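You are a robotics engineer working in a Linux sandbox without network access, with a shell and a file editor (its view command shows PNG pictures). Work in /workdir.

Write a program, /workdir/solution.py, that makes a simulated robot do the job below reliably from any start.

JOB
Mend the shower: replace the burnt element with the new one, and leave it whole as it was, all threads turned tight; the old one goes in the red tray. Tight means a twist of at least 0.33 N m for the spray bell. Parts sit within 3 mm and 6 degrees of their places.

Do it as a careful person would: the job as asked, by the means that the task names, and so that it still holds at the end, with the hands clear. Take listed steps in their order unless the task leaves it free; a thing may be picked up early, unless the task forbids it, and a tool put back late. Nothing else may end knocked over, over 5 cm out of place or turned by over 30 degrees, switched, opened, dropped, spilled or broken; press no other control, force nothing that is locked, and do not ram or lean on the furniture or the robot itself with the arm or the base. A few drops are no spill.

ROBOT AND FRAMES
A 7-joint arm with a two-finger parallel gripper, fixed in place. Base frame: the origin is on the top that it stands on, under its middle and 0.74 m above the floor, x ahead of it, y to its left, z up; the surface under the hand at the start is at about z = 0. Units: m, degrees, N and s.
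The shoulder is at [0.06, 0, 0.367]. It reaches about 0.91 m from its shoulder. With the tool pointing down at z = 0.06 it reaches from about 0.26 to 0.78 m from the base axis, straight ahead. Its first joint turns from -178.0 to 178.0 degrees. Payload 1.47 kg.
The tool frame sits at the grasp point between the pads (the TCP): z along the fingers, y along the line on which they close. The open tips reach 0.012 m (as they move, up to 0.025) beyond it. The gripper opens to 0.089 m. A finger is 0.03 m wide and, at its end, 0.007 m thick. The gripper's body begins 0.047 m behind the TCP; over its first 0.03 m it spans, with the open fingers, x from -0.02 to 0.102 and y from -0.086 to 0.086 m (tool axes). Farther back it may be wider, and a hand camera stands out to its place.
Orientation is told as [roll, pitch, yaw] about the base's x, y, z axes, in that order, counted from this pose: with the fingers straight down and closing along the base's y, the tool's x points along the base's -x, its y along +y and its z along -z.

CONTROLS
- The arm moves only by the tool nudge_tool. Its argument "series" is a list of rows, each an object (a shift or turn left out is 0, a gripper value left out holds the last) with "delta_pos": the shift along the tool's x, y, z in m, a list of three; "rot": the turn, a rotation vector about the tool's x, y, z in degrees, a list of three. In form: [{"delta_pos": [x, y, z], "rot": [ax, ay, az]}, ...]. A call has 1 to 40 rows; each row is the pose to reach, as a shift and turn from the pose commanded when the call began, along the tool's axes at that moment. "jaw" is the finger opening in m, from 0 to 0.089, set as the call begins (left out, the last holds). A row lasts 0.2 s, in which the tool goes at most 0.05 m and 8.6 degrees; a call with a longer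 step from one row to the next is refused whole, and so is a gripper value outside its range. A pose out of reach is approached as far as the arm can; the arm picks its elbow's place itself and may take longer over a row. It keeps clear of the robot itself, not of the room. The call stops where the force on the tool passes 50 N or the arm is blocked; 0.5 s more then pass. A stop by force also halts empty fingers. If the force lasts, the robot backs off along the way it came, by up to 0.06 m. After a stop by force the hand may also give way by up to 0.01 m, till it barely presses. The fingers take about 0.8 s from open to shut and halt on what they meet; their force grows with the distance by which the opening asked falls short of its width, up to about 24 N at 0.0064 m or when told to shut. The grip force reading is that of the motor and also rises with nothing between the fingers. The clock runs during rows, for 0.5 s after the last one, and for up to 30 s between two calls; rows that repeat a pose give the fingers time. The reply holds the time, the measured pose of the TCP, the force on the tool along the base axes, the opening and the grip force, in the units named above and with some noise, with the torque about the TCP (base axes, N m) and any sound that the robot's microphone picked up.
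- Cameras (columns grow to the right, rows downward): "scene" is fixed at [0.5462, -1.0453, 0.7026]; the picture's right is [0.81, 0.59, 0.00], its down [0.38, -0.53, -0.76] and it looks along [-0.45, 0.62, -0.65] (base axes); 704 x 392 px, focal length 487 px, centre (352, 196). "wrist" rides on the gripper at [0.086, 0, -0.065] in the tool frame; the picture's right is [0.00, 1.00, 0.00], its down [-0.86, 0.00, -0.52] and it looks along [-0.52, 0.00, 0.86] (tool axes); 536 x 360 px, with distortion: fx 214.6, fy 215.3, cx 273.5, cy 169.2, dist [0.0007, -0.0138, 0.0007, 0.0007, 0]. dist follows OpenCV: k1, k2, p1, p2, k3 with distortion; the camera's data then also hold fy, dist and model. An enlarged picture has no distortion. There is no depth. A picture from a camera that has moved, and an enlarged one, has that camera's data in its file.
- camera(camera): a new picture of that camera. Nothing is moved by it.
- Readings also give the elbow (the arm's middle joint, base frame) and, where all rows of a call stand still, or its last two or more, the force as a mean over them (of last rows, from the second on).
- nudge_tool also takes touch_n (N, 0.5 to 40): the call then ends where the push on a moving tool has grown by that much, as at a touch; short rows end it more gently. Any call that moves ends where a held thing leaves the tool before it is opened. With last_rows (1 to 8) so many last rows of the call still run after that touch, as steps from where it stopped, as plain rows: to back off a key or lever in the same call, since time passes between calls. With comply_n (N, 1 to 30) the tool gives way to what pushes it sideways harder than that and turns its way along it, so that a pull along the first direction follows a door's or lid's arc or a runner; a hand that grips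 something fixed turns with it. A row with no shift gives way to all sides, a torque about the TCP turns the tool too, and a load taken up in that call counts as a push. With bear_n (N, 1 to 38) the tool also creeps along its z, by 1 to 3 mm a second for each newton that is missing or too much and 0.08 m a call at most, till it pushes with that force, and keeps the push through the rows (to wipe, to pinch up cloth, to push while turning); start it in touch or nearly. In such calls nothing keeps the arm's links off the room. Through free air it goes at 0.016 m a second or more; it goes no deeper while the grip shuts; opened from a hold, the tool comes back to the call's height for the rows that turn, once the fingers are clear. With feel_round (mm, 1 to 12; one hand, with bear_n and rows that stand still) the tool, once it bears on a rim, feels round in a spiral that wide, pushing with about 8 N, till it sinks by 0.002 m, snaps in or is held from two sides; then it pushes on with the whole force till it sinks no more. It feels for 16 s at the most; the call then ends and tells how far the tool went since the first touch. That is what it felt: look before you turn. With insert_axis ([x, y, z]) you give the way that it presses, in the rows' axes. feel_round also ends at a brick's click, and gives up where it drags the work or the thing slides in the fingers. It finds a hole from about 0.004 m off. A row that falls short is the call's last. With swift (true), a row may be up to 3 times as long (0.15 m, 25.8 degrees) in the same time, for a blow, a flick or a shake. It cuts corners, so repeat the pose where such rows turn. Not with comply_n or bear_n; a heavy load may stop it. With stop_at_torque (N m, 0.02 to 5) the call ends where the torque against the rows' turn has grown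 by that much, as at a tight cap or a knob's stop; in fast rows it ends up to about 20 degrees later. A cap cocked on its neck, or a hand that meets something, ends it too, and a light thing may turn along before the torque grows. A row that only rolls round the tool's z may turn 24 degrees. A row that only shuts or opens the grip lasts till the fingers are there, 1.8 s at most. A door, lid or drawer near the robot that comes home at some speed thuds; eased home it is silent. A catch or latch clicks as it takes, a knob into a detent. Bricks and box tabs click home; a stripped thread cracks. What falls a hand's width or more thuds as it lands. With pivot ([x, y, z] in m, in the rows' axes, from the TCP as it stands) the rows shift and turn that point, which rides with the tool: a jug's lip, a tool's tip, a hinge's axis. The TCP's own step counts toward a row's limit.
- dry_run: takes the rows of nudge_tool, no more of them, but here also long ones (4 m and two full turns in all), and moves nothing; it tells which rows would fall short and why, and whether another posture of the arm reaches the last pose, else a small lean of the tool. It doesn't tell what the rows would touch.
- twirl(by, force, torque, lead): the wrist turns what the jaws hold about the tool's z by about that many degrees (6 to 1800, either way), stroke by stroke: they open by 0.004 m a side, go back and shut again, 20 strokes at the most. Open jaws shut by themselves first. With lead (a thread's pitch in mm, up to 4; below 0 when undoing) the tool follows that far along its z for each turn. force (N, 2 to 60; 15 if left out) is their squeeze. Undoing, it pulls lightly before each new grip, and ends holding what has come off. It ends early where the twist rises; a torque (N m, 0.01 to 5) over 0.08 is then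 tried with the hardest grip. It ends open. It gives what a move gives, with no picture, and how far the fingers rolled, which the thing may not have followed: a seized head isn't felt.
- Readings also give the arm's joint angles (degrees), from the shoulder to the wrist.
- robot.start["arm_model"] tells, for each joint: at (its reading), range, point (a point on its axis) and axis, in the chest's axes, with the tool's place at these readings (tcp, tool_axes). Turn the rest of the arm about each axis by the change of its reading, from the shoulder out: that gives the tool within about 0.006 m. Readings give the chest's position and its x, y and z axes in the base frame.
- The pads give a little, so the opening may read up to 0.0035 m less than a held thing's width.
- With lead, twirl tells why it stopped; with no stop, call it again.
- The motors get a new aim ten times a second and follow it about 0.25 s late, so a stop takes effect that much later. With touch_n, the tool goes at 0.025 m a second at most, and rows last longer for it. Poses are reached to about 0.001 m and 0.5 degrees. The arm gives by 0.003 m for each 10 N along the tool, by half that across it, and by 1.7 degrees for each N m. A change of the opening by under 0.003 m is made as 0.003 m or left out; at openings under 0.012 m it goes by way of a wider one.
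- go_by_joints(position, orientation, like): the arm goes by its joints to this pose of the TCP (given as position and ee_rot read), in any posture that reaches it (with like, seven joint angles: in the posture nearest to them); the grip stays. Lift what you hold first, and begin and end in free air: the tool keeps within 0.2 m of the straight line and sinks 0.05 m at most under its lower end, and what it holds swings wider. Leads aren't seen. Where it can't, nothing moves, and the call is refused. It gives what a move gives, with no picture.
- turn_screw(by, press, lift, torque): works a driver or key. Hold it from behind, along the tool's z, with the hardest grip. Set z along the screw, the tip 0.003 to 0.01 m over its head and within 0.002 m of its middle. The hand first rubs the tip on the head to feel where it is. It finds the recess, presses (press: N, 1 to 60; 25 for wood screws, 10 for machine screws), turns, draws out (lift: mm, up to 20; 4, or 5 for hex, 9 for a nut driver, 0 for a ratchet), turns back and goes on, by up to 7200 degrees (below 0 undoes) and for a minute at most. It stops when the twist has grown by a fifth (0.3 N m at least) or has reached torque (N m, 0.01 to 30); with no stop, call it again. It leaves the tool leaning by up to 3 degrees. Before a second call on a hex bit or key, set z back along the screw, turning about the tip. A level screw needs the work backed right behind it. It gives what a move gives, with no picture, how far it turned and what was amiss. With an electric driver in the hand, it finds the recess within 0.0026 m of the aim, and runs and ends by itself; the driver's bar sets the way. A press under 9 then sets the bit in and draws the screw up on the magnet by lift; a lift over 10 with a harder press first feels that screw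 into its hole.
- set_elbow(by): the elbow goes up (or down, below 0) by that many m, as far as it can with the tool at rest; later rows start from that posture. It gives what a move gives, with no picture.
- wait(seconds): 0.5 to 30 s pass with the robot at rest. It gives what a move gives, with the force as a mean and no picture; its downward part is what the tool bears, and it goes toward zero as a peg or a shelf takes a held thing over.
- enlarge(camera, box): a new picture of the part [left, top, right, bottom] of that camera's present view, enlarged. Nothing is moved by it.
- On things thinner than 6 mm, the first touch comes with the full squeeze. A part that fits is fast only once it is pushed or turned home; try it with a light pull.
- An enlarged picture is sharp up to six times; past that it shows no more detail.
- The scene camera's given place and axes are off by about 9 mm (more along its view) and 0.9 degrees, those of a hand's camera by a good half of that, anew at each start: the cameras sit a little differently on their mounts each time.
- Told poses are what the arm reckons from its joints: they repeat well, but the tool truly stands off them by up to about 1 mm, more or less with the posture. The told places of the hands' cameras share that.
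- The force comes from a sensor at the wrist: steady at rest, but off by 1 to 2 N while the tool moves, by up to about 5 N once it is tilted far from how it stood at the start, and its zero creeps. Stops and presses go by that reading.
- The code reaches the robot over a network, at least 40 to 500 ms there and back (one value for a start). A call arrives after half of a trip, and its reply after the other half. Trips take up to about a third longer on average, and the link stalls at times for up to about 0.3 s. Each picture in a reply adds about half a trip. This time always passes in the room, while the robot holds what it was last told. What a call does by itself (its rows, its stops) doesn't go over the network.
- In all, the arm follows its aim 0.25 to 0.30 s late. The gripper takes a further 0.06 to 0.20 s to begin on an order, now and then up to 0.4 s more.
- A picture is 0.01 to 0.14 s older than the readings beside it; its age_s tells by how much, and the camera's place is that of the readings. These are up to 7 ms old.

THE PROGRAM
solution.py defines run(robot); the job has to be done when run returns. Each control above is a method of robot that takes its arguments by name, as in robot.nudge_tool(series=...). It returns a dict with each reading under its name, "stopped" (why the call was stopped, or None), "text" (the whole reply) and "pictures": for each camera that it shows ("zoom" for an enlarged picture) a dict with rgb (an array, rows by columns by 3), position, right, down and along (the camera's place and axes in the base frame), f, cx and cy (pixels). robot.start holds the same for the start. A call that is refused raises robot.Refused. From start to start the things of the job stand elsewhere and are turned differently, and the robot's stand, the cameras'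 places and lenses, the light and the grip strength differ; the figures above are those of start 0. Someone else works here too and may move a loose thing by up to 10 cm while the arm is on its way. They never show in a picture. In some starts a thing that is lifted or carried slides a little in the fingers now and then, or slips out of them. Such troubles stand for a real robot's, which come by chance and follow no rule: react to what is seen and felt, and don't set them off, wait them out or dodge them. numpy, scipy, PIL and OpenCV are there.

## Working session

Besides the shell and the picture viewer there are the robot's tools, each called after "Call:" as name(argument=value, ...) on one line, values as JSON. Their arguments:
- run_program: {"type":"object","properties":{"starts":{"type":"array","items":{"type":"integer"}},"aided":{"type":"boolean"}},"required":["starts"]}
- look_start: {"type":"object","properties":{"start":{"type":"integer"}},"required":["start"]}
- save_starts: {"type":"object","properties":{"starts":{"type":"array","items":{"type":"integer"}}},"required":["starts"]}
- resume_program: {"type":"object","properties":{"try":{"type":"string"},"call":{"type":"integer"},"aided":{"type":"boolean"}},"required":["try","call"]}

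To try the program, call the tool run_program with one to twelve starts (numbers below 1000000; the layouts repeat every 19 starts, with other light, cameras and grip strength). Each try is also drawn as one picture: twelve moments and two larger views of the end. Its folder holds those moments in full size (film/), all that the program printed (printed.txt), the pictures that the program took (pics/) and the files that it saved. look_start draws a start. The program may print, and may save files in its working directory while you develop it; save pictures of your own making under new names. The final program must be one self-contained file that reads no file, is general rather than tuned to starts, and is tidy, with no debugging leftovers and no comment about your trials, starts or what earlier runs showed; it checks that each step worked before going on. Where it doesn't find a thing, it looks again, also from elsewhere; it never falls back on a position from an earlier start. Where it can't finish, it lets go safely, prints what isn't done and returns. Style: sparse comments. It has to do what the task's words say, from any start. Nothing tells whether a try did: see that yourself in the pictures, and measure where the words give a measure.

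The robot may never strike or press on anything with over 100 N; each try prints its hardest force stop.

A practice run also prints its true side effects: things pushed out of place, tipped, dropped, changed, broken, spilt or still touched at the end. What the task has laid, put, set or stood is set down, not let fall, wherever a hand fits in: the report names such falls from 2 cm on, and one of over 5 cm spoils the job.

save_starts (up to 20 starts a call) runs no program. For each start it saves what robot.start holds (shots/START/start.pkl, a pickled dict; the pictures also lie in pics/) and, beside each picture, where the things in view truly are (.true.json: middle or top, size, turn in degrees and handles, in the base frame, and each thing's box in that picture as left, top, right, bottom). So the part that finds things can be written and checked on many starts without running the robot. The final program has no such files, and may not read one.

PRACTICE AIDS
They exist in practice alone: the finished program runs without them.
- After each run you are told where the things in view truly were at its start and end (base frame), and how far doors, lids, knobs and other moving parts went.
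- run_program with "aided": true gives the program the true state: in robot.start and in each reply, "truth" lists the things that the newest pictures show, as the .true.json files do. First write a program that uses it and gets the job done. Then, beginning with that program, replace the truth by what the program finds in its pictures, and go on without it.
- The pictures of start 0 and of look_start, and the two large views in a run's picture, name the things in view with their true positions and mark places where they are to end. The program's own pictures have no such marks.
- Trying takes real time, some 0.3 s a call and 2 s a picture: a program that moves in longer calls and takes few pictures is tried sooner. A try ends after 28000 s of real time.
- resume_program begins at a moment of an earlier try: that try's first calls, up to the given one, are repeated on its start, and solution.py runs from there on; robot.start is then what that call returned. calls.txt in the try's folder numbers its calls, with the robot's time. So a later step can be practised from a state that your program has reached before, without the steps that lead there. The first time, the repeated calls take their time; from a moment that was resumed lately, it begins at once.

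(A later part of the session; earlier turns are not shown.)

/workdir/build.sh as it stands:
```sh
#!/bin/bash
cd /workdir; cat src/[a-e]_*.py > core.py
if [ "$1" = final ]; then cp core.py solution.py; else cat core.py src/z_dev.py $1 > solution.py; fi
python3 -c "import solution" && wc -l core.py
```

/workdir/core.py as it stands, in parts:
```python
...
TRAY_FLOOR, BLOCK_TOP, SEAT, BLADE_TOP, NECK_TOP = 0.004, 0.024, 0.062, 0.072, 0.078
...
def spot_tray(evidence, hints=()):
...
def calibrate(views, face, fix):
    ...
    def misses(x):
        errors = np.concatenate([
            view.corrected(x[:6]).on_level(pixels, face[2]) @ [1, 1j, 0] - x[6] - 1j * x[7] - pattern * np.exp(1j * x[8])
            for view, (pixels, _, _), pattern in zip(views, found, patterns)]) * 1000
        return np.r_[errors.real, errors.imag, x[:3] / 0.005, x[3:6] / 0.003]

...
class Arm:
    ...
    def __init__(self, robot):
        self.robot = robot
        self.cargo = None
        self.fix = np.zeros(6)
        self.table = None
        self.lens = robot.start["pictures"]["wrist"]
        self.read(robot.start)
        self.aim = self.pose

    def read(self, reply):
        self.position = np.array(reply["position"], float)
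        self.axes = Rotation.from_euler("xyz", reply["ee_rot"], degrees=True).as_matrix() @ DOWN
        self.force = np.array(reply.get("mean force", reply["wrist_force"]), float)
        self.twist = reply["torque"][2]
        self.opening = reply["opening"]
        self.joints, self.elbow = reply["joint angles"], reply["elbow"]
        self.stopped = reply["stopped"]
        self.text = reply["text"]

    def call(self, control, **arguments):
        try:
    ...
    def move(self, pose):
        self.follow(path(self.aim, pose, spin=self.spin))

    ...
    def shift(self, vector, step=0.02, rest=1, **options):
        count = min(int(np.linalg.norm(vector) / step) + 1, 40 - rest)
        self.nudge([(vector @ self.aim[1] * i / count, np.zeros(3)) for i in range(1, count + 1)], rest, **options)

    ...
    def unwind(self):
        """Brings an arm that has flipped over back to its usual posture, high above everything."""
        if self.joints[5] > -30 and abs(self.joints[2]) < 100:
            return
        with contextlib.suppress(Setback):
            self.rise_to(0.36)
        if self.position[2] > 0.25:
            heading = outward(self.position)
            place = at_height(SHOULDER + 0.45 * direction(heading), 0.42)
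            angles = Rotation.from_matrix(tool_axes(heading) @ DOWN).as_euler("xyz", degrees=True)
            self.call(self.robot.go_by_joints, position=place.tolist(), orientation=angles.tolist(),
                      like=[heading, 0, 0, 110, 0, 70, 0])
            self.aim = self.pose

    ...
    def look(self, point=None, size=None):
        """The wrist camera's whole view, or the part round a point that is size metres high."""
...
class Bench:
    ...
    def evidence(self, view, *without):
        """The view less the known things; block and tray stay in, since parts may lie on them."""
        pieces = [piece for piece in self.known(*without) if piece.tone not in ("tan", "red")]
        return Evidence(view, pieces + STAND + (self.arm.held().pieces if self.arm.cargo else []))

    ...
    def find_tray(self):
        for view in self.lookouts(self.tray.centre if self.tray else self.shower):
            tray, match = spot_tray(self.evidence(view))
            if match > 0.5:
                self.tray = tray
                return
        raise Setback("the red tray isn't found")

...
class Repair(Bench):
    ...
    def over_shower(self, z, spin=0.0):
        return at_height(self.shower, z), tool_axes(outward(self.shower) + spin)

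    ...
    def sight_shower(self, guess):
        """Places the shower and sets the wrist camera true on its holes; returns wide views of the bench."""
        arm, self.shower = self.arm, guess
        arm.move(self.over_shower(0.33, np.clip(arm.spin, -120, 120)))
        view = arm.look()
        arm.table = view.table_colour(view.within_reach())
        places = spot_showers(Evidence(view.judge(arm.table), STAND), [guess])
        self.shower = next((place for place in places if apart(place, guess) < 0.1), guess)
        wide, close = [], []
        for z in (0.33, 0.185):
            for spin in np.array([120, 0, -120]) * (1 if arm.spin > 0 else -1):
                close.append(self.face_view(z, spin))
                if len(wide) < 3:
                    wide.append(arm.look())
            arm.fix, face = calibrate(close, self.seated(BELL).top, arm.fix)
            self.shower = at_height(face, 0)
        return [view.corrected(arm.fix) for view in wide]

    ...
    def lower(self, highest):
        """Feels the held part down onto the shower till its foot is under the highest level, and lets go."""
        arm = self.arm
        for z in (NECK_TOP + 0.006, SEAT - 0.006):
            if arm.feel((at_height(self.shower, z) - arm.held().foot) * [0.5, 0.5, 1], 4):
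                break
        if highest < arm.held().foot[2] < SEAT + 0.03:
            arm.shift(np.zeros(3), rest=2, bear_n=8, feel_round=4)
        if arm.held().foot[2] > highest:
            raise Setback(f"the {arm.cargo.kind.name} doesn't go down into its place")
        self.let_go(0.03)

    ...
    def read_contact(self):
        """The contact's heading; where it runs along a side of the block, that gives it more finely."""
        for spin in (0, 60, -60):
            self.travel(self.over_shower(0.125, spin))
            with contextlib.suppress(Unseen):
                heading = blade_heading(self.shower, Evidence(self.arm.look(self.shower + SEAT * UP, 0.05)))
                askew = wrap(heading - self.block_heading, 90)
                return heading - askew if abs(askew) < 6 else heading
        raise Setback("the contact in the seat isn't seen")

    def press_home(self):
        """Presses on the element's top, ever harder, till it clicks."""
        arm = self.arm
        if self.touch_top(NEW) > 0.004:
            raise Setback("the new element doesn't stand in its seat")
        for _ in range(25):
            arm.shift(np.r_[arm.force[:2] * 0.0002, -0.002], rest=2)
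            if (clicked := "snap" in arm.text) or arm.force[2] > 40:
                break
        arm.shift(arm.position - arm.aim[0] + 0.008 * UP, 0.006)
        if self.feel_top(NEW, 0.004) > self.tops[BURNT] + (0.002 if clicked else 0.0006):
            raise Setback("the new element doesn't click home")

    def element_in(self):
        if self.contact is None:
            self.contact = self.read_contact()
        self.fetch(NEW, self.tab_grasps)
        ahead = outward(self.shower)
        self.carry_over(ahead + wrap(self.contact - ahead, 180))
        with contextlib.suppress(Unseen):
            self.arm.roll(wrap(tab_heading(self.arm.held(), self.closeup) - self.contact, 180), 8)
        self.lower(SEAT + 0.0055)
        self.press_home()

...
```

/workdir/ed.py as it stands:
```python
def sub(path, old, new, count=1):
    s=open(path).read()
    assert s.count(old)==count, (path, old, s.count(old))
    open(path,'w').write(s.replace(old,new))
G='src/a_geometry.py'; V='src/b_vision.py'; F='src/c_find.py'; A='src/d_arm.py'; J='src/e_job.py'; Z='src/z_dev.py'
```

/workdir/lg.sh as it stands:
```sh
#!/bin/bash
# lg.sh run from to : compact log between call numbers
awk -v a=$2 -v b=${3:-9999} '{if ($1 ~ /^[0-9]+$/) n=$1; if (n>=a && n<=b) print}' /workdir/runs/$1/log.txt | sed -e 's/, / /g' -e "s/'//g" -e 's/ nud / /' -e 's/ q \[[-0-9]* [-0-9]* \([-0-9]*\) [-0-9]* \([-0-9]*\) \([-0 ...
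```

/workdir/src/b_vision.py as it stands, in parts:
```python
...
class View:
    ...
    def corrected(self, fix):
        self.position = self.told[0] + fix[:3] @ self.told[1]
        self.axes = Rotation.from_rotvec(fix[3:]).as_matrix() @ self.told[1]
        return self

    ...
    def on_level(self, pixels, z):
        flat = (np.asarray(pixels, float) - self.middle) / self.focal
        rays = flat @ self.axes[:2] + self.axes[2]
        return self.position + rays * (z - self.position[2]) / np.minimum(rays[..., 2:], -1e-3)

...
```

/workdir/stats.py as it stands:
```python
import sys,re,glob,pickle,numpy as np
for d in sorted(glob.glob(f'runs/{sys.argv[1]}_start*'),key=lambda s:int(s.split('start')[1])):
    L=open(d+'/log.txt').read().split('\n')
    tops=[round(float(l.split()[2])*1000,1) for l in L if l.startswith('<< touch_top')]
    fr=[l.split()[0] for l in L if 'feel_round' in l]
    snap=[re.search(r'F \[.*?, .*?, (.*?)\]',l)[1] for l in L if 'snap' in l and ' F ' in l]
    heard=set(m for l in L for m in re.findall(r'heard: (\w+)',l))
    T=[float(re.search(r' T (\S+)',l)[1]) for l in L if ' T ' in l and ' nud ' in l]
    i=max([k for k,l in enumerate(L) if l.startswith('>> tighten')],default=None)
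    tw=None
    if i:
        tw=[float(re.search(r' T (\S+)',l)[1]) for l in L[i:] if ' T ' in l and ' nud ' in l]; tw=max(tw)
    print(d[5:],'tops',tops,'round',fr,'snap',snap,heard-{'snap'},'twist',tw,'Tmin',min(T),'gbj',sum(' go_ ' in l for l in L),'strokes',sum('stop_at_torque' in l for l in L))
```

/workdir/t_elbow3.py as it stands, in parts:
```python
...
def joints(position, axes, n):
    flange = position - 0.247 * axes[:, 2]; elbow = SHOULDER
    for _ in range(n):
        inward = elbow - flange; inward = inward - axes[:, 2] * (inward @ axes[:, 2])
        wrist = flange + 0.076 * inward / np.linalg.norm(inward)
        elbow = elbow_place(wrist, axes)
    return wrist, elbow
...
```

```bash
cd /workdir && W=260 ./lg.sh 024_start79 157 172; echo; grep -n " go_ " -B8 -A3 runs/024_start92/log.txt | cut -c1-220
```

```text
157 enlarge {camera: wrist box: [138 133 402 310]}
<< fit_slide <new element [ 290.3 -347.3  128. ] t0 h161>
<< tab_heading -46.2218
158 300.4 2  [0.2903 -0.3478 0.1539] [0.1 0.1 135.2] F [0.1 -0.4 0.0] T 0.01 o 0.0245 q -12,3,31,-14 
>> lower 0.0675
159 302.5 7 {touch_n: 4} [0.2902 -0.3474 0.1346] [0.1 0.1 135.2] F [-0.1 -0.2 -0.4] T -0.01 o 0.0245 q -12,4,28,-15 
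160 304.6 10 {touch_n: 4} [0.2892 -0.3476 0.1201] [0.2 0.2 135.2] F [-0.1 -0.4 -0.2] T 0.01 o 0.0245 q -11,5,26,-16 S 7: touch; the commanded pose now lies on the rows line as far along as the tool got
161 317.8 3 {bear_n: 8 feel_round: 4} [0.2883 -0.3469 0.1107] [0.2 0.3 135.1] F [-0.19 0.22 7.29] T 0.0 o 0.0245 q -11,7,24,-16 S 3: it sank and bears again or is held from two sides the tool went since the first touch: [-0.0009 0.0009 -0.0011] heard: snap
>> let_go 0.0300
162 319.1 1 {jaw: 0.042499999999999996} [0.2883 -0.3468 0.1107] [0.2 0.3 135.1] F [-0.06 -0.75 -0.02] T 0.0 o 0.042 q -11,7,24,-16 
163 320.5 4  [0.2884 -0.3465 0.141] [0.2 0.3 135.1] F [-0.1 -0.5 -0.1] T 0.0 o 0.042 q -13,4,29,-14 
>> press_home
>> touch_top new element
164 321.8 3  [0.2894 -0.3469 0.151] [0.1 0.2 135.1] F [-0.4 -0.3 -0.1] T 0.0 o 0.042 q -13,3,31,-14 
165 323.1 1 {jaw: 0.0} [0.2895 -0.3469 0.1509] [0.2 0.2 135.1] F [-0.45 -0.34 -0.1] T -0.01 o 0.0 q -13,3,31,-14 
166 325.4 8 {touch_n: 3.0} [0.2894 -0.3474 0.1348] [0.2 0.2 135.1] F [-0.4 0.0 0.7] T 0.01 o 0.0 q -12,5,28,-15 S 8: touch; the commanded pose now lies on the rows line as far along as the tool got
<< touch_top 0.0004
167 326.7 3  [0.2894 -0.3474 0.1348] [0.2 0.3 135.1] F [-1.15 -0.44 4.04] T 0.02 o 0.0 q -12,4,28,-15 
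168 327.9 3  [0.2894 -0.3475 0.1347] [0.2 0.2 135.1] F [-2.26 1.11 8.83] T 0.01 o 0.0 q -12,4,28,-15 
169 329.2 3  [0.2894 -0.3475 0.1347] [0.1 0.3 135.1] F [-1.84 3.22 13.22] T -0.01 o 0.0 q -12,5,28,-15 
170 330.5 3  [0.2895 -0.3475 0.1347] [0.2 0.3 135.1] F [-2.73 3.4 17.14] T 0.01 o 0.0 q -12,5,28,-15 
171 331.8 3  [0.2895 -0.3475 0.1347] [0.1 0.3 135.1] F [-2.17 5.32 21.4] T -0.04 o 0.0 q -12,5,28,-15 
172 333.1 3  [0.2895 -0.3474 0.1347] [0.1 0.4 135.1] F [-3.01 5.28 25.25] T -0.03 o 0.0 q -12,5,28,-15 

45-<< fit_part (<new element [ 656.7 -196.8   14.9] t96 h108>,0.8089)
46-<< fit_part (<new element [ 657.2 -195.5   14.9] t96 h108>,0.7857)
47->> set_aside spray bell
48->> take_off spray bell
49->> catch spray bell
50->> feel_top spray bell 0.0060
51->> touch_top spray bell 0.0060
52-18 28.9 nud 6  [0.4996, -0.2397, 0.3604] [0.2, 0.0, -88.7] F [-0.1, -0.2, -0.1] T 0.01 o 0.0887 q [78, -38, -87, 103, -38, 81, -92] 
53:19 31.9 go_ 0 {'position': [0.4550839156517944, -0.21542678476281873, 0.42], 'orientation': [0.0, 0.0, 151.39775962715984], 'like': [np.float64(-28.60224037284015), 0, 0, 110, 0, 70, 0]} [0.4549, -0.2153, 0.4199] [0.1
54-20 38.1 nud 27  [0.5006, -0.2396, 0.181] [0.0, 0.0, -88.6] F [-0.1, -0.1, 0.3] T 0.01 o 0.0887 q [-25, 17, -3, 120, 1, 42, -121] 
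55-21 39.8 nud 1 {'jaw': 0.0} [0.5006, -0.2395, 0.1811] [0.0, -0.1, -88.6] F [-0.12, -0.12, 0.32] T 0.01 o 0.0 q [-25, 17, -3, 120, 1, 42, -121] 
56-22 41.6 nud 5 {'touch_n': 3.0} [0.5009, -0.2399, 0.173] [0.0, -0.1, -88.6] F [0.2, -0.1, 0.6] T 0.01 o 0.0 q [-25, 18, -3, 120, 1, 40, -121] S 5: touch; the commanded pose now lies on the row's line, as far along as t
```

```bash
cd /workdir && grep -E "^[0-9]+ [0-9.]+ (nud|go_|set)" runs/024_start92/log.txt | head -9 | sed 's/ F .* q / q /' | cut -c1-200; for r in runs/02[234]_*; do python3 - $r <<'EOF'
import sys,re,numpy as np
L=open(sys.argv[1]+'/log.txt').read()
q=np.array([eval(x) for x in re.findall(r' q (\[.*?\])',L)])
e=np.abs(q[:,2]).max()
if e>45 or q[:,5].min()<-10: print(sys.argv[1],'q3max',e,'at',np.abs(q[:,2]).argmax(),'q6min',q[:,5].min(),'q1',q[:,0].min(),q[:,0].max(), 'first',q[0])
EOF
done; W=230 ./lg.sh 024_start92 150 156
```

```text
1 3.4 nud 13  [0.4836, -0.2445, 0.3298] [0.0, -0.1, -90.1] q [77, -13, -102, 111, -15, 65, -108] 
3 4.9 nud 2  [0.507, -0.2528, 0.3293] [-0.1, -0.1, -89.5] q [88, -21, -108, 105, -21, 68, -104] 
6 9.6 nud 17  [0.507, -0.2524, 0.3303] [-0.1, 0.0, 150.6] q [102, -12, -127, 106, -11, 66, 8] 
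9 14.3 nud 17  [0.5074, -0.2521, 0.3304] [-0.1, -0.2, 30.6] q [111, -10, -138, 106, -7, 65, 125] 
12 16.8 nud 6  [0.5, -0.2397, 0.1847] [-0.1, -0.1, 31.6] q [117, -20, -145, 120, -17, 44, 131] 
14 21.2 nud 17  [0.5001, -0.2395, 0.1851] [0.2, 0.1, 151.5] q [98, -29, -123, 118, -33, 48, 23] 
16 25.4 nud 16  [0.5, -0.2398, 0.1849] [0.1, 0.0, -88.7] q [86, -47, -105, 116, -53, 61, -84] 
18 28.9 nud 6  [0.4996, -0.2397, 0.3604] [0.2, 0.0, -88.7] q [78, -38, -87, 103, -38, 81, -92] 
19 31.9 go_ 0 {'position': [0.4550839156517944, -0.21542678476281873, 0.42], 'orientation': [0.0, 0.0, 151.39775962715984], 'like': [np.float64(-28.60224037284015), 0, 0, 110, 0, 70, 0]} [0.4549, -0.2
runs/022_start10 q3max 60 at 93 q6min -20 q1 -6 102 first [  37   22  -11   86    4   70 -114]
runs/022_start12 q3max 52 at 102 q6min 24 q1 -121 -32 first [-67 -10  -9 127  -1  62 121]
runs/022_start24 q3max 49 at 176 q6min 21 q1 -154 -19 first [-63  -7  -4 125   0  62 120]
runs/022_start65 q3max 48 at 109 q6min 19 q1 -92 3 first [-42  -1  11 118   0  63 119]
runs/022_start70 q3max 59 at 6 q6min 22 q1 -131 -12 first [-51 -14 -18 130  -4  62 123]
runs/022_start71 q3max 48 at 102 q6min 25 q1 -89 -20 first [-64 -12   2 129   0  62 108]
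runs/023_start74 q3max 59 at 107 q6min 20 q1 -125 -33 first [-65  -5  -8 122   0  63 120]
runs/023_start75 q3max 55 at 179 q6min 17 q1 -118 -13 first [-76  -8  18 125   3  62  88]
runs/023_start76 q3max 55 at 102 q6min 25 q1 -145 -49 first [-89   7  16 108  -2  64  78]
runs/023_start77 q3max 55 at 6 q6min 24 q1 -79 -16 first [-55 -15 -16 131  -4  63 123]
runs/023_start80 q3max 54 at 200 q6min 20 q1 -153 -20 first [-84  -1   9 117   0  63  71]
runs/023_start81 q3max 53 at 177 q6min 19 q1 -150 -14 first [-90 -14  19 131   5  63  69]
runs/023_start82 q3max 50 at 175 q6min 18 q1 -143 -11 first [-74   0  12 117   0  63  86]
runs/023_start86 q3max 91 at 146 q6min -19 q1 -23 104 first [  38   20  -11   89    4   69 -113]
runs/023_start91 q3max 84 at 342 q6min 20 q1 -153 -6 first [-47 -10 -18 126  -3  62 122]
runs/024_start75 q3max 49 at 101 q6min 19 q1 -87 -17 first [-76  -8  18 125   3  62  88]
runs/024_start79 q3max 46 at 205 q6min 23 q1 -149 -9 first [-58  -8   2 126   0  62 119]
runs/024_start83 q3max 53 at 97 q6min 16 q1 -145 -24 first [-56   4 -10 110   1  64 118]
runs/024_start86 q3max 59 at 91 q6min -19 q1 -5 102 first [  38   20  -11   90    4   69 -112]
runs/024_start89 q3max 48 at 107 q6min 21 q1 -125 -44 first [-76 -14   6 131   1  62  89]
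runs/024_start91 q3max 63 at 11 q6min 20 q1 -154 -6 first [-47 -10 -18 126  -3  62 122]
runs/024_start92 q3max 145 at 4 q6min 17 q1 -93 117 first [  77  -13 -102  111  -15   65 -108]
150 312.9 2  [0.5011 -0.2398 0.1541] [-0.1 0.4 -178.4] F [-0.2 0.0 0.4] T 0.0 o 0.0245 q -3,2,37,-32 
>> lower 0.0675
151 315.1 7 {touch_n: 4} [0.5006 -0.2398 0.1337] [-0.1 0.3 -178.4] F [0.2 0.0 0.2] T 0.0 o 0.0245 q -3,2,35,-32 
152 317.1 10 {touch_n: 4} [0.5008 -0.2397 0.1205] [-0.1 0.3 -178.4] F [-0.2 0.6 1.2] T 0.0 o 0.0245 q -3,3,33,-32 S 7: touch; the commanded pose now lies on the rows line as far along as the tool got
153 320.1 3 {bear_n: 8 feel_round: 4} [0.5001 -0.2397 0.1125] [-0.1 0.5 -178.5] F [-1.3 0.98 6.12] T 0.0 o 0.0245 q -3,3,31,-32 S 3: it sank and bears again or is held from two sides the tool went since the first touch: [-0.0009 0
>> let_go 0.0300
154 321.5 1 {jaw: 0.042499999999999996} [0.5002 -0.2396 0.1125] [-0.1 0.5 -178.5] F [-0.04 0.21 0.87] T 0.0 o 0.0422 q -3,3,31,-32 
155 323.0 4  [0.5 -0.2393 0.1415] [-0.1 0.5 -178.5] F [0.0 0.1 0.6] T 0.0 o 0.0422 q -3,2,35,-32 
>> press_home
>> touch_top new element
156 324.3 3  [0.5005 -0.2399 0.151] [0.2 0.1 -178.5] F [0.1 0.4 0.8] T 0.0 o 0.0425 q -4,2,37,-31 
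```

```bash
cd /workdir && python3 - <<'EOF'
from ed import *
sub(A,'''        self.table = None
        self.lens''','''        self.table = None
        self.clicked = False
        self.lens''')
sub(A,'''        self.text = reply["text"]
''','''        self.text = reply["text"]
        self.clicked |= "snap" in self.text
''')
sub(A,"abs(self.joints[2]) < 100","abs(self.joints[2]) < 95")
sub(J,'''        for _ in range(25):
            arm.shift(np.r_[arm.force[:2] * 0.0002, -0.002], rest=2)
            if (clicked := "snap" in arm.text) or arm.force[2] > 40:
                break
''','''        for _ in range(25):
            if arm.clicked or arm.force[2] > 40:
                break
            arm.shift(np.r_[arm.force[:2] * 0.0002, -0.002], rest=2)
''')
sub(J,"(0.002 if clicked else 0.0006)","(0.002 if arm.clicked else 0.0006)")
sub(J,'''        self.lower(SEAT + 0.0055)
''','''        self.arm.clicked = False
        self.lower(SEAT + 0.0055)
''')
sub(J,"for z in (NECK_TOP + 0.006, SEAT - 0.006):","for z in (NECK_TOP + 0.006, SEAT - 0.006, SEAT - 0.026):")
sub(J,"if abs(askew) < 6 else","if abs(askew) < 10 else")
sub(J,'''            tray, match = spot_tray(self.evidence(view))
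            if match > 0.5:''','''            tray, match = spot_tray(self.evidence(view))
            if match > 0.4:''')
sub(J,'''        arm.move(self.over_shower(0.33, np.clip(arm.spin, -120, 120)))
        view = arm.look()
''','''        above = self.over_shower(0.33, np.clip(arm.spin, -120, 120))
        arm.move(above)
        arm.unwind()
        arm.move(above)
        view = arm.look()
''')
EOF
./build.sh; awk 'length>120{print FILENAME": "FNR": "length}' src/[a-e]*.py; python3 -m pyflakes core.py 2>&1 | head; python3 - <<'EOF'
import re,ast
s=open('core.py').read(); t=ast.parse(s)
names=set()
for n in ast.walk(t):
    if isinstance(n,(ast.FunctionDef,ast.ClassDef)): names.add(n.name)
    if isinstance(n,ast.Name) and isinstance(n.ctx,ast.Store): names.add(n.id)
    if isinstance(n,ast.Attribute) and isinstance(n.ctx,ast.Store): names.add(n.attr)
print([n for n in names if len(re.findall(r'\b'+n+r'\b',s))<2])
EOF
cat hook_drop.py
```

```text
1535 core.py
src/c_find.py: 157: 121
python3.13: No module named pyflakes
['__post_init__']

_POS = {0:[0.0235,-0.4135],1:[0.3734,-0.3779],2:[0.0737,-0.353],3:[0.4164,-0.2833],4:[0.3765,-0.2686],5:[0.1825,-0.3644],6:[0.2224,-0.3196],7:[0.0351,-0.4403],8:[0.4531,-0.1191],9:[0.428,-0.1759],10:[0.2344,0.4462],11:[0.0135,-0.4619],12:[0.2975,-0.2969],13:[0.0668,-0.4137],14:[0.0415,-0.4085],15:[0.2946,-0.3376],16:[0.2803,-0.3807],17:[-0.0804,-0.3679],18:[0.0616,-0.5064]}
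# layout: (method, when, kind, pitch, shift in tool axes)
_FAULT = {0:('carry_over','after',NEW,35,(0,0,0)), 1:('carry_over','after',NEW,0,(0,0.010,0.01)),
          2:('carry_over','after',NEW,0,(0.012,0,0.01)), 3:('take_off','after',BURNT,0,(0,0,0.005)),
          4:('carry_over','after',COVER,0,(0.016,0,0.01)), 5:('set_down','at',BELL,-75,(0,0,-0.035)),
          6:('carry_over','after',NEW,0,(0,0,0.01)), 7:('carry_over','after',BELL,0,(0,0.03,0.0)),
          13:('set_down','at',COVER,-65,(0,0,0)), 9:('set_down','at',BURNT,0,(-0.05,0,-0.01)),
          11:('take_off','after',BURNT,0,(0,0.035,0.0)), 16:('take_off','after',COVER,0,(0,0.03,0))}
_DONE = []
def _drop(s, pitch, shift):
    arm = s.arm; part = arm.held(); pose = arm.aim
    arm.move((pose[0] + pose[1] @ np.array(shift, float), pose[1] @ turned([0, 1, 0], pitch)))
    _say('HOOK drops', part.kind.name, pitch, shift)
    arm.jaw(0.085); arm.shift(np.zeros(3), rest=3)
    arm.move((pose[0] + 0.05 * UP, pose[1])); arm.jaw(0)
    raise Slipped(part)
def _hook(name):
    f = getattr(Repair, name)
    def g(s, *a, **k):
        p = s.arm.robot.start['position']
        n = min(_POS, key=lambda i: apart(_POS[i], p))
        m, when, kind, pitch, shift = _FAULT.get(n, (None,) * 5)
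        def due(): return m == name and not _DONE and s.arm.cargo and s.arm.cargo.kind is kind
        if due() and when == 'at':
            _DONE.append(1); s.travel((a[0][0] + 0.02 * UP, a[0][1])); _drop(s, pitch, shift)
        r = f(s, *a, **k)
        if due() and when == 'after':
            _DONE.append(1); _drop(s, pitch, shift)
        return r
    setattr(Repair, name, g)
for _n in ('carry_over', 'take_off', 'set_down'): _hook(_n)
```

```bash
cd /workdir && python3 - <<'EOF'
from ed import *
sub(F,'''        errors = np.concatenate([
            view.corrected(x[:6]).on_level(pixels, face[2]) @ [1, 1j, 0] - x[6] - 1j * x[7] - pattern * np.exp(1j * x[8])
            for view, (pixels, _, _), pattern in zip(views, found, patterns)]) * 1000
''','''        seen = [view.corrected(x[:6]).on_level(pixels, face[2]) for view, (pixels, _, _) in zip(views, found)]
        expected = x[6] + 1j * x[7] + np.concatenate(patterns) * np.exp(1j * x[8])
        errors = (np.vstack(seen) @ [1, 1j, 0] - expected) * 1000
''')
EOF
./build.sh; mkdir -p old/src_025 && cp src/*.py old/src_025/
```

```text
1535 core.py
```

Call:
run_program(starts=[92,94,95,96,97,98,99,100,101,102,103,105], aided=true)

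```text
start 92: the program ran to its end; ended at 517 s after 252 calls; force stops 0; side effects: none; picture: runs/025_start92/film.png
truly, at the start (base frame, m): new element middle [0.657, -0.197, 0.015], turned 107.0 degrees; spray bell middle [0.5, -0.24, 0.105], turned 0.0 degrees; scrap tray top [0.821, -0.168, 0.004], turned -24.0 degrees; shower leaflet middle [0.571, 0.021, 0.133], turned -2.0 degrees
truly, at the end (base frame, m): spray bell middle [0.5, -0.24, 0.106], turned -95.0 degrees; burnt element middle [0.832, -0.169, 0.028], turned 5.0 degrees; scrap tray top [0.821, -0.168, 0.004], turned -24.0 degrees; shower leaflet middle [0.571, 0.021, 0.133], turned -2.0 degrees; red tray middle [0.821, -0.168, 0.011], turned -24.0 degrees
[126s c59] SETBACK in set_down the spray bell slipped out of the fingers <spray bell [ 440.3 -420.3  188.5] t0 h-8>
The shower is mended.

start 94: the program ran to its end; ended at 476 s after 248 calls; force stops 0; side effects: none; picture: runs/025_start94/film.png
truly, at the start (base frame, m): new element middle [0.337, -0.564, 0.015], turned 170.0 degrees; spray bell middle [0.29, -0.346, 0.105], turned -45.0 degrees; scrap tray top [0.454, -0.45, 0.004], turned 4.0 degrees; shower leaflet middle [0.586, -0.243, 0.133], turned -38.0 degrees; red tray middle [0.454, -0.45, 0.011], turned 4.0 degrees
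truly, at the end (base frame, m): spray bell middle [0.29, -0.346, 0.106], turned -139.0 degrees; burnt element middle [0.454, -0.451, 0.028], turned -45.0 degrees; scrap tray top [0.454, -0.45, 0.004], turned 4.0 degrees; red tray middle [0.454, -0.45, 0.011], turned 4.0 degrees; shower leaflet middle [0.586, -0.243, 0.133], turned -38.0 degrees
The shower is mended.

start 95: the program ran to its end; ended at 709 s after 356 calls; force stops 0; side effects: none; picture: runs/025_start95/film.png
truly, at the start (base frame, m): new element middle [0.128, -0.567, 0.015], turned -64.0 degrees; spray bell middle [0.219, -0.488, 0.105], turned -45.0 degrees; scrap tray top [0.3, -0.647, 0.004], turned 48.0 degrees; shower leaflet middle [0.427, -0.304, 0.133], turned -38.0 degrees
truly, at the end (base frame, m): spray bell middle [0.219, -0.488, 0.106], turned 72.0 degrees; burnt element middle [0.3, -0.648, 0.028], turned -45.0 degrees; scrap tray top [0.3, -0.647, 0.004], turned 48.0 degrees; red tray middle [0.3, -0.647, 0.011], turned 48.0 degrees; shower leaflet middle [0.427, -0.304, 0.133], turned -38.0 degrees
[250s c126] SETBACK in take the new element slipped out of the fingers <new element [  22.7 -599.8   44.7] t95 h177>
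[326s c162] SETBACK in lower the new element doesn't go down into its place 
[480s c243] SETBACK in take the spray bell slipped out of the fingers <spray bell [  -0.9 -461.5   73.7] t0 h82>
[498s c256] SETBACK in carry_over the spray bell slipped out of the fingers <spray bell [  -4.9 -465.8  186.7] t0 h65>
The shower is mended.

start 96: the program ran to its end; ended at 473 s after 248 calls; force stops 0; side effects: none; picture: runs/025_start96/film.png
truly, at the start (base frame, m): new element middle [0.323, -0.521, 0.015], turned -179.0 degrees; spray bell middle [0.184, -0.382, 0.105], turned -45.0 degrees; scrap tray top [0.409, -0.603, 0.004], turned -64.0 degrees
truly, at the end (base frame, m): spray bell middle [0.184, -0.382, 0.106], turned 152.0 degrees; burnt element middle [0.409, -0.603, 0.028], turned -45.0 degrees; scrap tray top [0.409, -0.603, 0.004], turned -64.0 degrees; shower leaflet middle [0.352, -0.143, 0.133], turned -40.0 degrees; red tray middle [0.409, -0.603, 0.011], turned -64.0 degrees
The shower is mended.

start 97: the program ran to its end; ended at 476 s after 249 calls; force stops 0; side effects: none; picture: runs/025_start97/film.png
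truly, at the start (base frame, m): new element middle [0.186, -0.478, 0.015], turned 25.0 degrees; spray bell middle [0.219, -0.346, 0.105], turned -45.0 degrees; scrap tray top [0.392, -0.617, 0.004], turned -42.0 degrees
truly, at the end (base frame, m): spray bell middle [0.219, -0.346, 0.106], turned 131.0 degrees; burnt element middle [0.392, -0.619, 0.028], turned -45.0 degrees; scrap tray top [0.392, -0.617, 0.004], turned -42.0 degrees; shower leaflet middle [0.423, -0.109, 0.133], turned -52.0 degrees; red tray middle [0.392, -0.617, 0.011], turned -42.0 degrees
The shower is mended.

start 98: the program ran to its end; ended at 510 s after 272 calls; force stops 0; side effects: none; picture: runs/025_start98/film.png
truly, at the start (base frame, m): new element middle [0.4, -0.458, 0.015], turned -123.0 degrees; spray bell middle [0.29, -0.346, 0.105], turned -45.0 degrees; scrap tray top [0.468, -0.585, 0.004], turned -14.0 degrees
truly, at the end (base frame, m): spray bell middle [0.29, -0.346, 0.106], turned -140.0 degrees; burnt element middle [0.468, -0.588, 0.028], turned -45.0 degrees; scrap tray top [0.468, -0.585, 0.004], turned -14.0 degrees; shower leaflet middle [0.413, -0.154, 0.133], turned -53.0 degrees; red tray middle [0.468, -0.585, 0.011], turned -14.0 degrees
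[233s c121] SETBACK in take the new element is no longer where it was seen 
The shower is mended.

start 99: the program ran to its end; ended at 470 s after 249 calls; force stops 0; side effects: none; picture: runs/025_start99/film.png
truly, at the start (base frame, m): new element middle [0.348, -0.537, 0.015], turned -110.0 degrees; spray bell middle [0.184, -0.452, 0.105], turned -45.0 degrees; scrap tray top [0.265, -0.631, 0.004], turned -26.0 degrees; red tray middle [0.265, -0.631, 0.011], turned -26.0 degrees; shower leaflet middle [0.357, -0.264, 0.133], turned -61.0 degrees
truly, at the end (base frame, m): spray bell middle [0.184, -0.452, 0.106], turned -137.0 degrees; burnt element middle [0.264, -0.632, 0.028], turned -45.0 degrees; scrap tray top [0.265, -0.631, 0.004], turned -26.0 degrees; shower leaflet middle [0.357, -0.264, 0.133], turned -61.0 degrees; red tray middle [0.265, -0.631, 0.011], turned -26.0 degrees
The shower is mended.

start 100: the program ran to its end; ended at 581 s after 249 calls; force stops 0; side effects: none; picture: runs/025_start100/film.png
truly, at the start (base frame, m): new element middle [0.365, -0.444, 0.015], turned 33.0 degrees; spray bell middle [0.219, -0.417, 0.105], turned -45.0 degrees; scrap tray top [0.25, -0.668, 0.004], turned 6.0 degrees; shower leaflet middle [0.417, -0.216, 0.133], turned -49.0 degrees; red tray middle [0.25, -0.668, 0.011], turned 6.0 degrees
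truly, at the end (base frame, m): spray bell middle [0.219, -0.417, 0.106], turned -136.0 degrees; burnt element middle [0.249, -0.668, 0.028], turned -45.0 degrees; scrap tray top [0.25, -0.668, 0.004], turned 6.0 degrees; shower leaflet middle [0.417, -0.216, 0.133], turned -49.0 degrees; red tray middle [0.25, -0.668, 0.011], turned 6.0 degrees
The shower is mended.

start 101: the program ran to its end; ended at 472 s after 244 calls; force stops 0; side effects: none; picture: runs/025_start101/film.png
truly, at the start (base frame, m): new element middle [0.402, -0.449, 0.015], turned -74.0 degrees; spray bell middle [0.29, -0.417, 0.105], turned -45.0 degrees; scrap tray top [0.458, -0.57, 0.004], turned 157.0 degrees; shower leaflet middle [0.544, -0.327, 0.133], turned -35.0 degrees
truly, at the end (base frame, m): spray bell middle [0.29, -0.417, 0.106], turned -137.0 degrees; burnt element middle [0.458, -0.572, 0.028], turned -46.0 degrees; scrap tray top [0.458, -0.57, 0.004], turned 157.0 degrees; shower leaflet middle [0.544, -0.327, 0.133], turned -35.0 degrees; red tray middle [0.458, -0.57, 0.011], turned 157.0 degrees
The shower is mended.

start 102: the program ran to its end; ended at 585 s after 310 calls; force stops 0; side effects: none; picture: runs/025_start102/film.png
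truly, at the start (base frame, m): new element middle [0.418, -0.535, 0.015], turned 103.0 degrees; spray bell middle [0.29, -0.488, 0.105], turned -45.0 degrees; scrap tray top [0.593, -0.616, 0.004], turned -52.0 degrees; shower leaflet middle [0.451, -0.29, 0.133], turned -61.0 degrees
truly, at the end (base frame, m): spray bell middle [0.29, -0.488, 0.106], turned 28.0 degrees; burnt element middle [0.61, -0.628, 0.028], turned -37.0 degrees; scrap tray top [0.593, -0.616, 0.004], turned -52.0 degrees; shower leaflet middle [0.451, -0.29, 0.133], turned -61.0 degrees; red tray middle [0.593, -0.616, 0.011], turned -52.0 degrees
[363s c197] SETBACK in carry_over the spray bell slipped out of the fingers <spray bell [ 107.4 -559.2  189.1] t0 h163>
[384s c210] SETBACK in set_down the spray bell slipped out of the fingers <spray bell [  95.3 -521.6   80.2] t109 h-159>
[384s c211] SETBACK in free_hand the arm didn't get where it was sent: stopped in row 3: the held thing left the tool; the commanded pose is now the measured one 
The shower is mended.

start 103: the program ran to its end; ended at 555 s after 301 calls; force stops 0; side effects: none; picture: runs/025_start103/film.png
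truly, at the start (base frame, m): new element middle [0.731, -0.331, 0.015], turned -2.0 degrees; spray bell middle [0.45, -0.24, 0.105], turned 0.0 degrees; scrap tray top [0.723, -0.224, 0.004], turned -18.0 degrees
truly, at the end (base frame, m): spray bell middle [0.45, -0.24, 0.106], turned 82.0 degrees; burnt element middle [0.723, -0.225, 0.028], turned 0.0 degrees; scrap tray top [0.723, -0.224, 0.004], turned -18.0 degrees; shower leaflet middle [0.542, 0.033, 0.133], turned 16.0 degrees; red tray middle [0.723, -0.224, 0.011], turned -18.0 degrees
[353s c197] SETBACK in carry_over the spray bell slipped out of the fingers <spray bell [ 441.  -377.   186.7] t0 h-101>
The shower is mended.

start 105: the program ran to its end; ended at 463 s after 256 calls; force stops 0; side effects: none; picture: runs/025_start105/film.png
truly, at the start (base frame, m): new element middle [0.526, 0.347, 0.015], turned 17.0 degrees; spray bell middle [0.573, 0.276, 0.105], turned -135.0 degrees; scrap tray top [0.401, 0.106, 0.004], turned 164.0 degrees
truly, at the end (base frame, m): spray bell middle [0.573, 0.276, 0.106], turned 32.0 degrees; burnt element middle [0.402, 0.106, 0.028], turned -135.0 degrees; scrap tray top [0.401, 0.106, 0.004], turned 164.0 degrees; shower leaflet middle [0.704, 0.048, 0.133], turned -143.0 degrees; red tray middle [0.401, 0.106, 0.011], turned 164.0 degrees
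The shower is mended.
```

```bash
cd /workdir && W=280 ./lg.sh 025_start95 157 176 | sed 's/the commanded pose now lies.*//' ; echo; W=200 ./lg.sh 025_start102 204 213; python3 stats.py 025 | cut -c1-170; grep -c leant runs/025*/log.txt | grep -v ":0"
```

```text
157 311.3 22  [0.2193 -0.488 0.153] [0.1 -0.2 134.8] F [0.1 0.5 -0.3] T 0.0 o 0.0244 q 13,-8,39,-20 
158 enlarge {camera: wrist box: [134 132 396 308]}
<< fit_slide <new element [ 219.6 -488.4  128.7] t0 h-64>
<< tab_heading -45.1538
159 312.8 2  [0.219 -0.4881 0.1528] [0.1 -0.2 135.2] F [0.3 0.1 0.0] T 0.01 o 0.0244 q 13,-8,39,-20 
>> lower 0.0675
160 315.0 7 {touch_n: 4} [0.2186 -0.4885 0.132] [0.1 -0.2 135.2] F [0.3 0.5 0.1] T 0.01 o 0.0244 q 15,-11,37,-19 
161 317.0 10 {touch_n: 4} [0.219 -0.4885 0.1214] [0.1 -0.2 135.2] F [0.3 0.4 0.6] T 0.0 o 0.0239 q 14,-11,35,-18 S 6: touch; 
162 326.1 3 {bear_n: 8 feel_round: 4} [0.2095 -0.4888 0.1213] [0.3 0.4 134.9] F [0.43 1.28 7.75] T 0.0 o 0.0239 q 13,-11,34,-19  the tool went since the first touch: [-0.0092 -0.0003 -0.0003]
## SETBACK in lower the new element doesnt go down into its place 
>> free_hand
>> holds_fast
163 327.4 3  [0.2115 -0.4853 0.1212] [0.0 0.0 135.0] F [-0.61 -0.47 2.57] T -0.01 o 0.0239 q 13,-10,34,-20 
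<< holds_fast False
164 329.0 4  [0.2115 -0.4849 0.1497] [-0.1 -0.1 135.0] F [0.1 0.2 -0.2] T -0.01 o 0.0239 q 14,-9,38,-21 
>> park
>> set_down ([ 0.0995 -0.5794  0.0484],.)
165 331.0 6  [0.1015 -0.576 0.1494] [-0.1 -0.1 135.0] F [0.2 0.4 0.0] T 0.0 o 0.0239 q 10,-7,45,-35 
166 339.0 40 {touch_n: 3.0} [0.1018 -0.575 0.0484] [-0.1 -0.1 135.1] F [0.0 0.6 1.0] T 0.0 o 0.0239 q 8,-10,34,-33 S 36: touch; 
>> let_go
167 340.4 1 {jaw: 0.0419} [0.1018 -0.5751 0.0484] [-0.1 -0.1 135.1] F [0.01 0.19 0.41] T 0.0 o 0.0421 q 8,-10,34,-33 
168 342.3 6  [0.1013 -0.5752 0.0987] [-0.1 -0.1 135.1] F [0.2 0.2 0.0] T 0.01 o 0.0421 q 9,-9,39,-34 
>> inspect <new element [ 100.  -580.    24.1] t0 h116>
169 enlarge {camera: wrist box: [170 101 376 240]}
<< fit_part (<new element [ 102. -575.   24.] t0 h-0>,0.8559)
<< inspect <new element [ 102. -575.   24.] t0 h-0>
<< set_down <new element [ 102. -575.   24.] t0 h-0>
<< park <new element [ 102. -575.   24.] t0 h-0>
170 344.2 3  [0.1011 -0.5747 0.1386] [-0.1 -0.1 135.0] F [0.0 0.2 0.4] T 0.0 o 0.0421 q 10,-8,44,-35 
>> element_in
>> fetch new element .
>> take_off new element
<< take_off False
>> upright new element .
>> find new element
>> hover [ 0.102 -0.575  0.024] 0.1300
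171 345.7 3  [0.104 -0.5709 0.1537] [-0.2 -0.5 139.1] F [0.2 0.0 0.4] T 0.01 o 0.0421 q 10,-8,46,-39 
172 347.2 1 {jaw: 0.089} [0.1041 -0.571 0.1536] [-0.3 -0.5 139.1] F [0.2 0.07 0.39] T 0.01 o 0.0884 q 10,-8,46,-39 
<< hover True
173 enlarge {camera: wrist box: [0 0 536 360]}
<< fit_part (<new element [ 101.2 -574.2   24. ] t0 h-0>,0.7393)
>> inspect <new element [ 101.2 -574.2   24. ] t0 h-0>
174 enlarge {camera: wrist box: [194 89 353 196]}
<< fit_part (<new element [ 101.7 -575.2   24. ] t0 h-0>,0.8334)
<< inspect <new element [ 101.7 -575.2   24. ] t0 h-0>
<< find <new element [ 101.7 -575.2   24. ] t0 h-0>
>> tab_grasps <new element [ 101.7 -575.2   24. ] t0 h-0>
<< tab_heading -33.4798
<< tab_grasps (<grasp w0.0245 o0.044 c0.00 spin52 lean0>,<grasp w0.0245 o0.044 c0.00 spin-128 lean0>)
<< upright <new element [ 101.7 -575.2   24. ] t0 h-0>
>> take <new element [ 101.7 -575.2   24. ] t0 h-0> .
>> tab_grasps <new element [ 101.7 -575.2   24. ] t0 h-0>
<< tab_heading -33.4798
<< tab_grasps (<grasp w0.0245 o0.044 c0.00 spin52 lean0>,<grasp w0.0245 o0.044 c0.00 spin-128 lean0>)
175 350.0 5  [0.1035 -0.5708 0.0988] [-0.2 -0.5 146.6] F [0.4 0.1 0.1] T 0.01 o 0.0884 q 10,-10,40,-45 
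>> inspect <new element [ 101.7 -575.2   24. ] t0 h-0>
176 enlarge {camera: wrist box: [171 103 376 241]}
<< fit_part (<new element [ 101.7 -575.2   24. ] t0 h-0>,0.8547)
<< inspect <new element [ 101.7 -575.2   24. ] t0 h-0>
>> tab_grasps <new element [ 101.7 -575.2   24. ] t0 h-0>
<< tab_heading -33.5206
<< tab_grasps (<grasp w0.0245 o0.044 c0.00 spin52 lean0>,<grasp w0.0245 o0.044 c0.00 spin-128 lean0>)
>> close_on <new element [ 101.7 -575.2   24. ] t0 h-0> <grasp w0.0245 o0.044 c0.00 spin52 lean0>

204 enlarge {camera: wrist box: [32 44 502 360]}
<< fit_part (<spray bell [ 147.3 -642.8   39.6] t109 h-60>,0.7221)
<< inspect <spray bell [ 147.3 -642.8   39.6] t109 h-60>
>> close_on <spray bell [ 147.3 -642.8   39.6] t109 h-60> <grasp w0.0525 o0.072 c0.00 spin21 lean0>
205 372.9 1 {jaw: 0.0725} [0.1642 -0.6779 0.0868] [-0.1 0.0 118.4] F [0.06 -0.49 -0.17] T 0.0 o 0.0728 q 11,-11,56,-14 
206 374.1 2  [0.1671 -0.6772 0.0608] [-0.1 0.1 119.9] F [-0.3 -0.6 0.1] T 0.02 o 0.0728 q 10,-11,54,-15 
207 376.4 8 {touch_n: 6} [0.1669 -0.6773 0.0374] [-0.1 0.1 119.9] F [0.2 -0.4 0.2] T 0.01 o 0.0728 q 10,-11,53,-15 
208 378.4 1 {jaw: 0.0} [0.1669 -0.6773 0.0377] [-0.1 0.0 119.9] F [0.14 -0.27 0.1] T 0.01 o 0.052 q 10,-11,53,-15 
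209 379.9 4  [0.1669 -0.6766 0.067] [-0.1 0.1 119.9] F [-0.1 0.1 -1.3] T 0.0 o 0.052 q 12,-13,55,-15 
<< take <grasp w0.0525 o0.072 c0.00 spin21 lean0>
>> lay_out
>> set_down ([ 0.0404 -0.5016  0.0377],.)
210 383.5 16  [0.0581 -0.5353 0.0782] [-1.3 -0.1 20.1] F [0.2 -0.4 2.8] T 0.01 o 0.0 q -7,9,30,62 S 13: the held thing left the tool
## SETBACK in set_down the spray bell slipped out of the fingers <spray bell [  95.3 -521.6   80.2] t109 h-159>
>> free_hand
211 384.4 3  [0.0582 -0.5333 0.1151] [-1.0 -0.1 20.3] F [0.0 -0.5 -0.3] T 0.0 o 0.0 q -9,8,34,63 S 3: the held thing left the tool
## SETBACK in free_hand the arm didnt get where it was sent: stopped in row 3: the held thing left the tool; the commanded pose is now the measured one 
>> bell_on
>> fetch spray bell .
>> take_off spray bell
<< take_off False
>> upright spray bell .
>> find spray bell
>> hover [ 0.0953 -0.5216  0.043 ] 0.1300
212 389.1 19  [0.0951 -0.5219 0.1726] [0.0 0.2 138.8] F [0.0 -0.2 -0.1] T 0.01 o 0.0 q 7,-4,42,-42 
213 390.7 1 {jaw: 0.089} [0.0952 -0.5214 0.1729] [0.0 0.2 138.8] F [0.06 -0.15 -0.01] T 0.01 o 0.0888 q 7,-4,42,-42 
<< hover True
025_start92 tops [0.5, 0.1, 0.2, 1.4, 0.3, 0.2, 9.6, 0.6] round [] snap ['17.97'] {'thud', 'pop'} twist 0.52 Tmin -0.23 gbj 1 strokes 4
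025_start94 tops [0.6, 0.1, 0.4, 1.6, 0.4, 0.2, 9.5, 0.6] round [] snap ['15.91'] {'pop'} twist 0.49 Tmin -0.19 gbj 0 strokes 4
025_start95 tops [1.4, 0.6, 1.0, 2.5, 1.1, 0.9, 10.5, 1.4] round ['162', '187', '226'] snap ['42.67'] {'pop'} twist 0.49 Tmin -0.15 gbj 0 strokes 4
025_start96 tops [0.6, 0.1, 0.3, 1.5, 0.3, 0.1, 9.5, 0.5] round [] snap ['17.31'] {'pop'} twist 0.52 Tmin -0.18 gbj 0 strokes 4
025_start97 tops [0.6, 0.0, 0.4, 1.6, 0.3, 0.1, 9.6, 0.7] round [] snap ['16.58'] {'pop'} twist 0.49 Tmin -0.16 gbj 0 strokes 4
025_start98 tops [0.3, -0.3, 0.0, 1.2, 0.0, -0.4, 9.3, 0.5] round [] snap ['18.66'] {'pop'} twist 0.48 Tmin -0.17 gbj 0 strokes 4
025_start99 tops [0.6, 0.0, 0.3, 1.4, 0.5, 0.0, 9.5, 0.6] round [] snap ['15.59'] {'pop'} twist 0.51 Tmin -0.16 gbj 0 strokes 4
025_start100 tops [0.9, 0.5, 0.7, 1.8, 0.8, 0.5, 10.1, 1.1] round [] snap ['16.18'] {'pop'} twist 0.49 Tmin -0.2 gbj 0 strokes 4
025_start101 tops [0.5, 0.1, 0.4, 0.6, 0.3, 0.3, 9.9, 1.0] round ['151'] snap ['7.62'] {'pop'} twist 0.52 Tmin -0.19 gbj 0 strokes 4
025_start102 tops [0.5, -0.1, 0.1, 1.5, 0.2, -0.1, 9.4, 0.7] round [] snap ['16.64'] {'pop'} twist 0.49 Tmin -0.2 gbj 0 strokes 4
025_start103 tops [0.8, 0.0, 0.4, 1.5, 0.4, 0.2, 9.5, 0.7] round [] snap ['18.16'] {'thud', 'pop'} twist 0.48 Tmin -0.19 gbj 0 strokes 4
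025_start105 tops [0.5, -0.1, 0.1, 1.2, 0.0, -0.2, 9.3, 0.5] round [] snap ['17.37'] {'pop'} twist 0.55 Tmin -0.17 gbj 0 strokes 4
```

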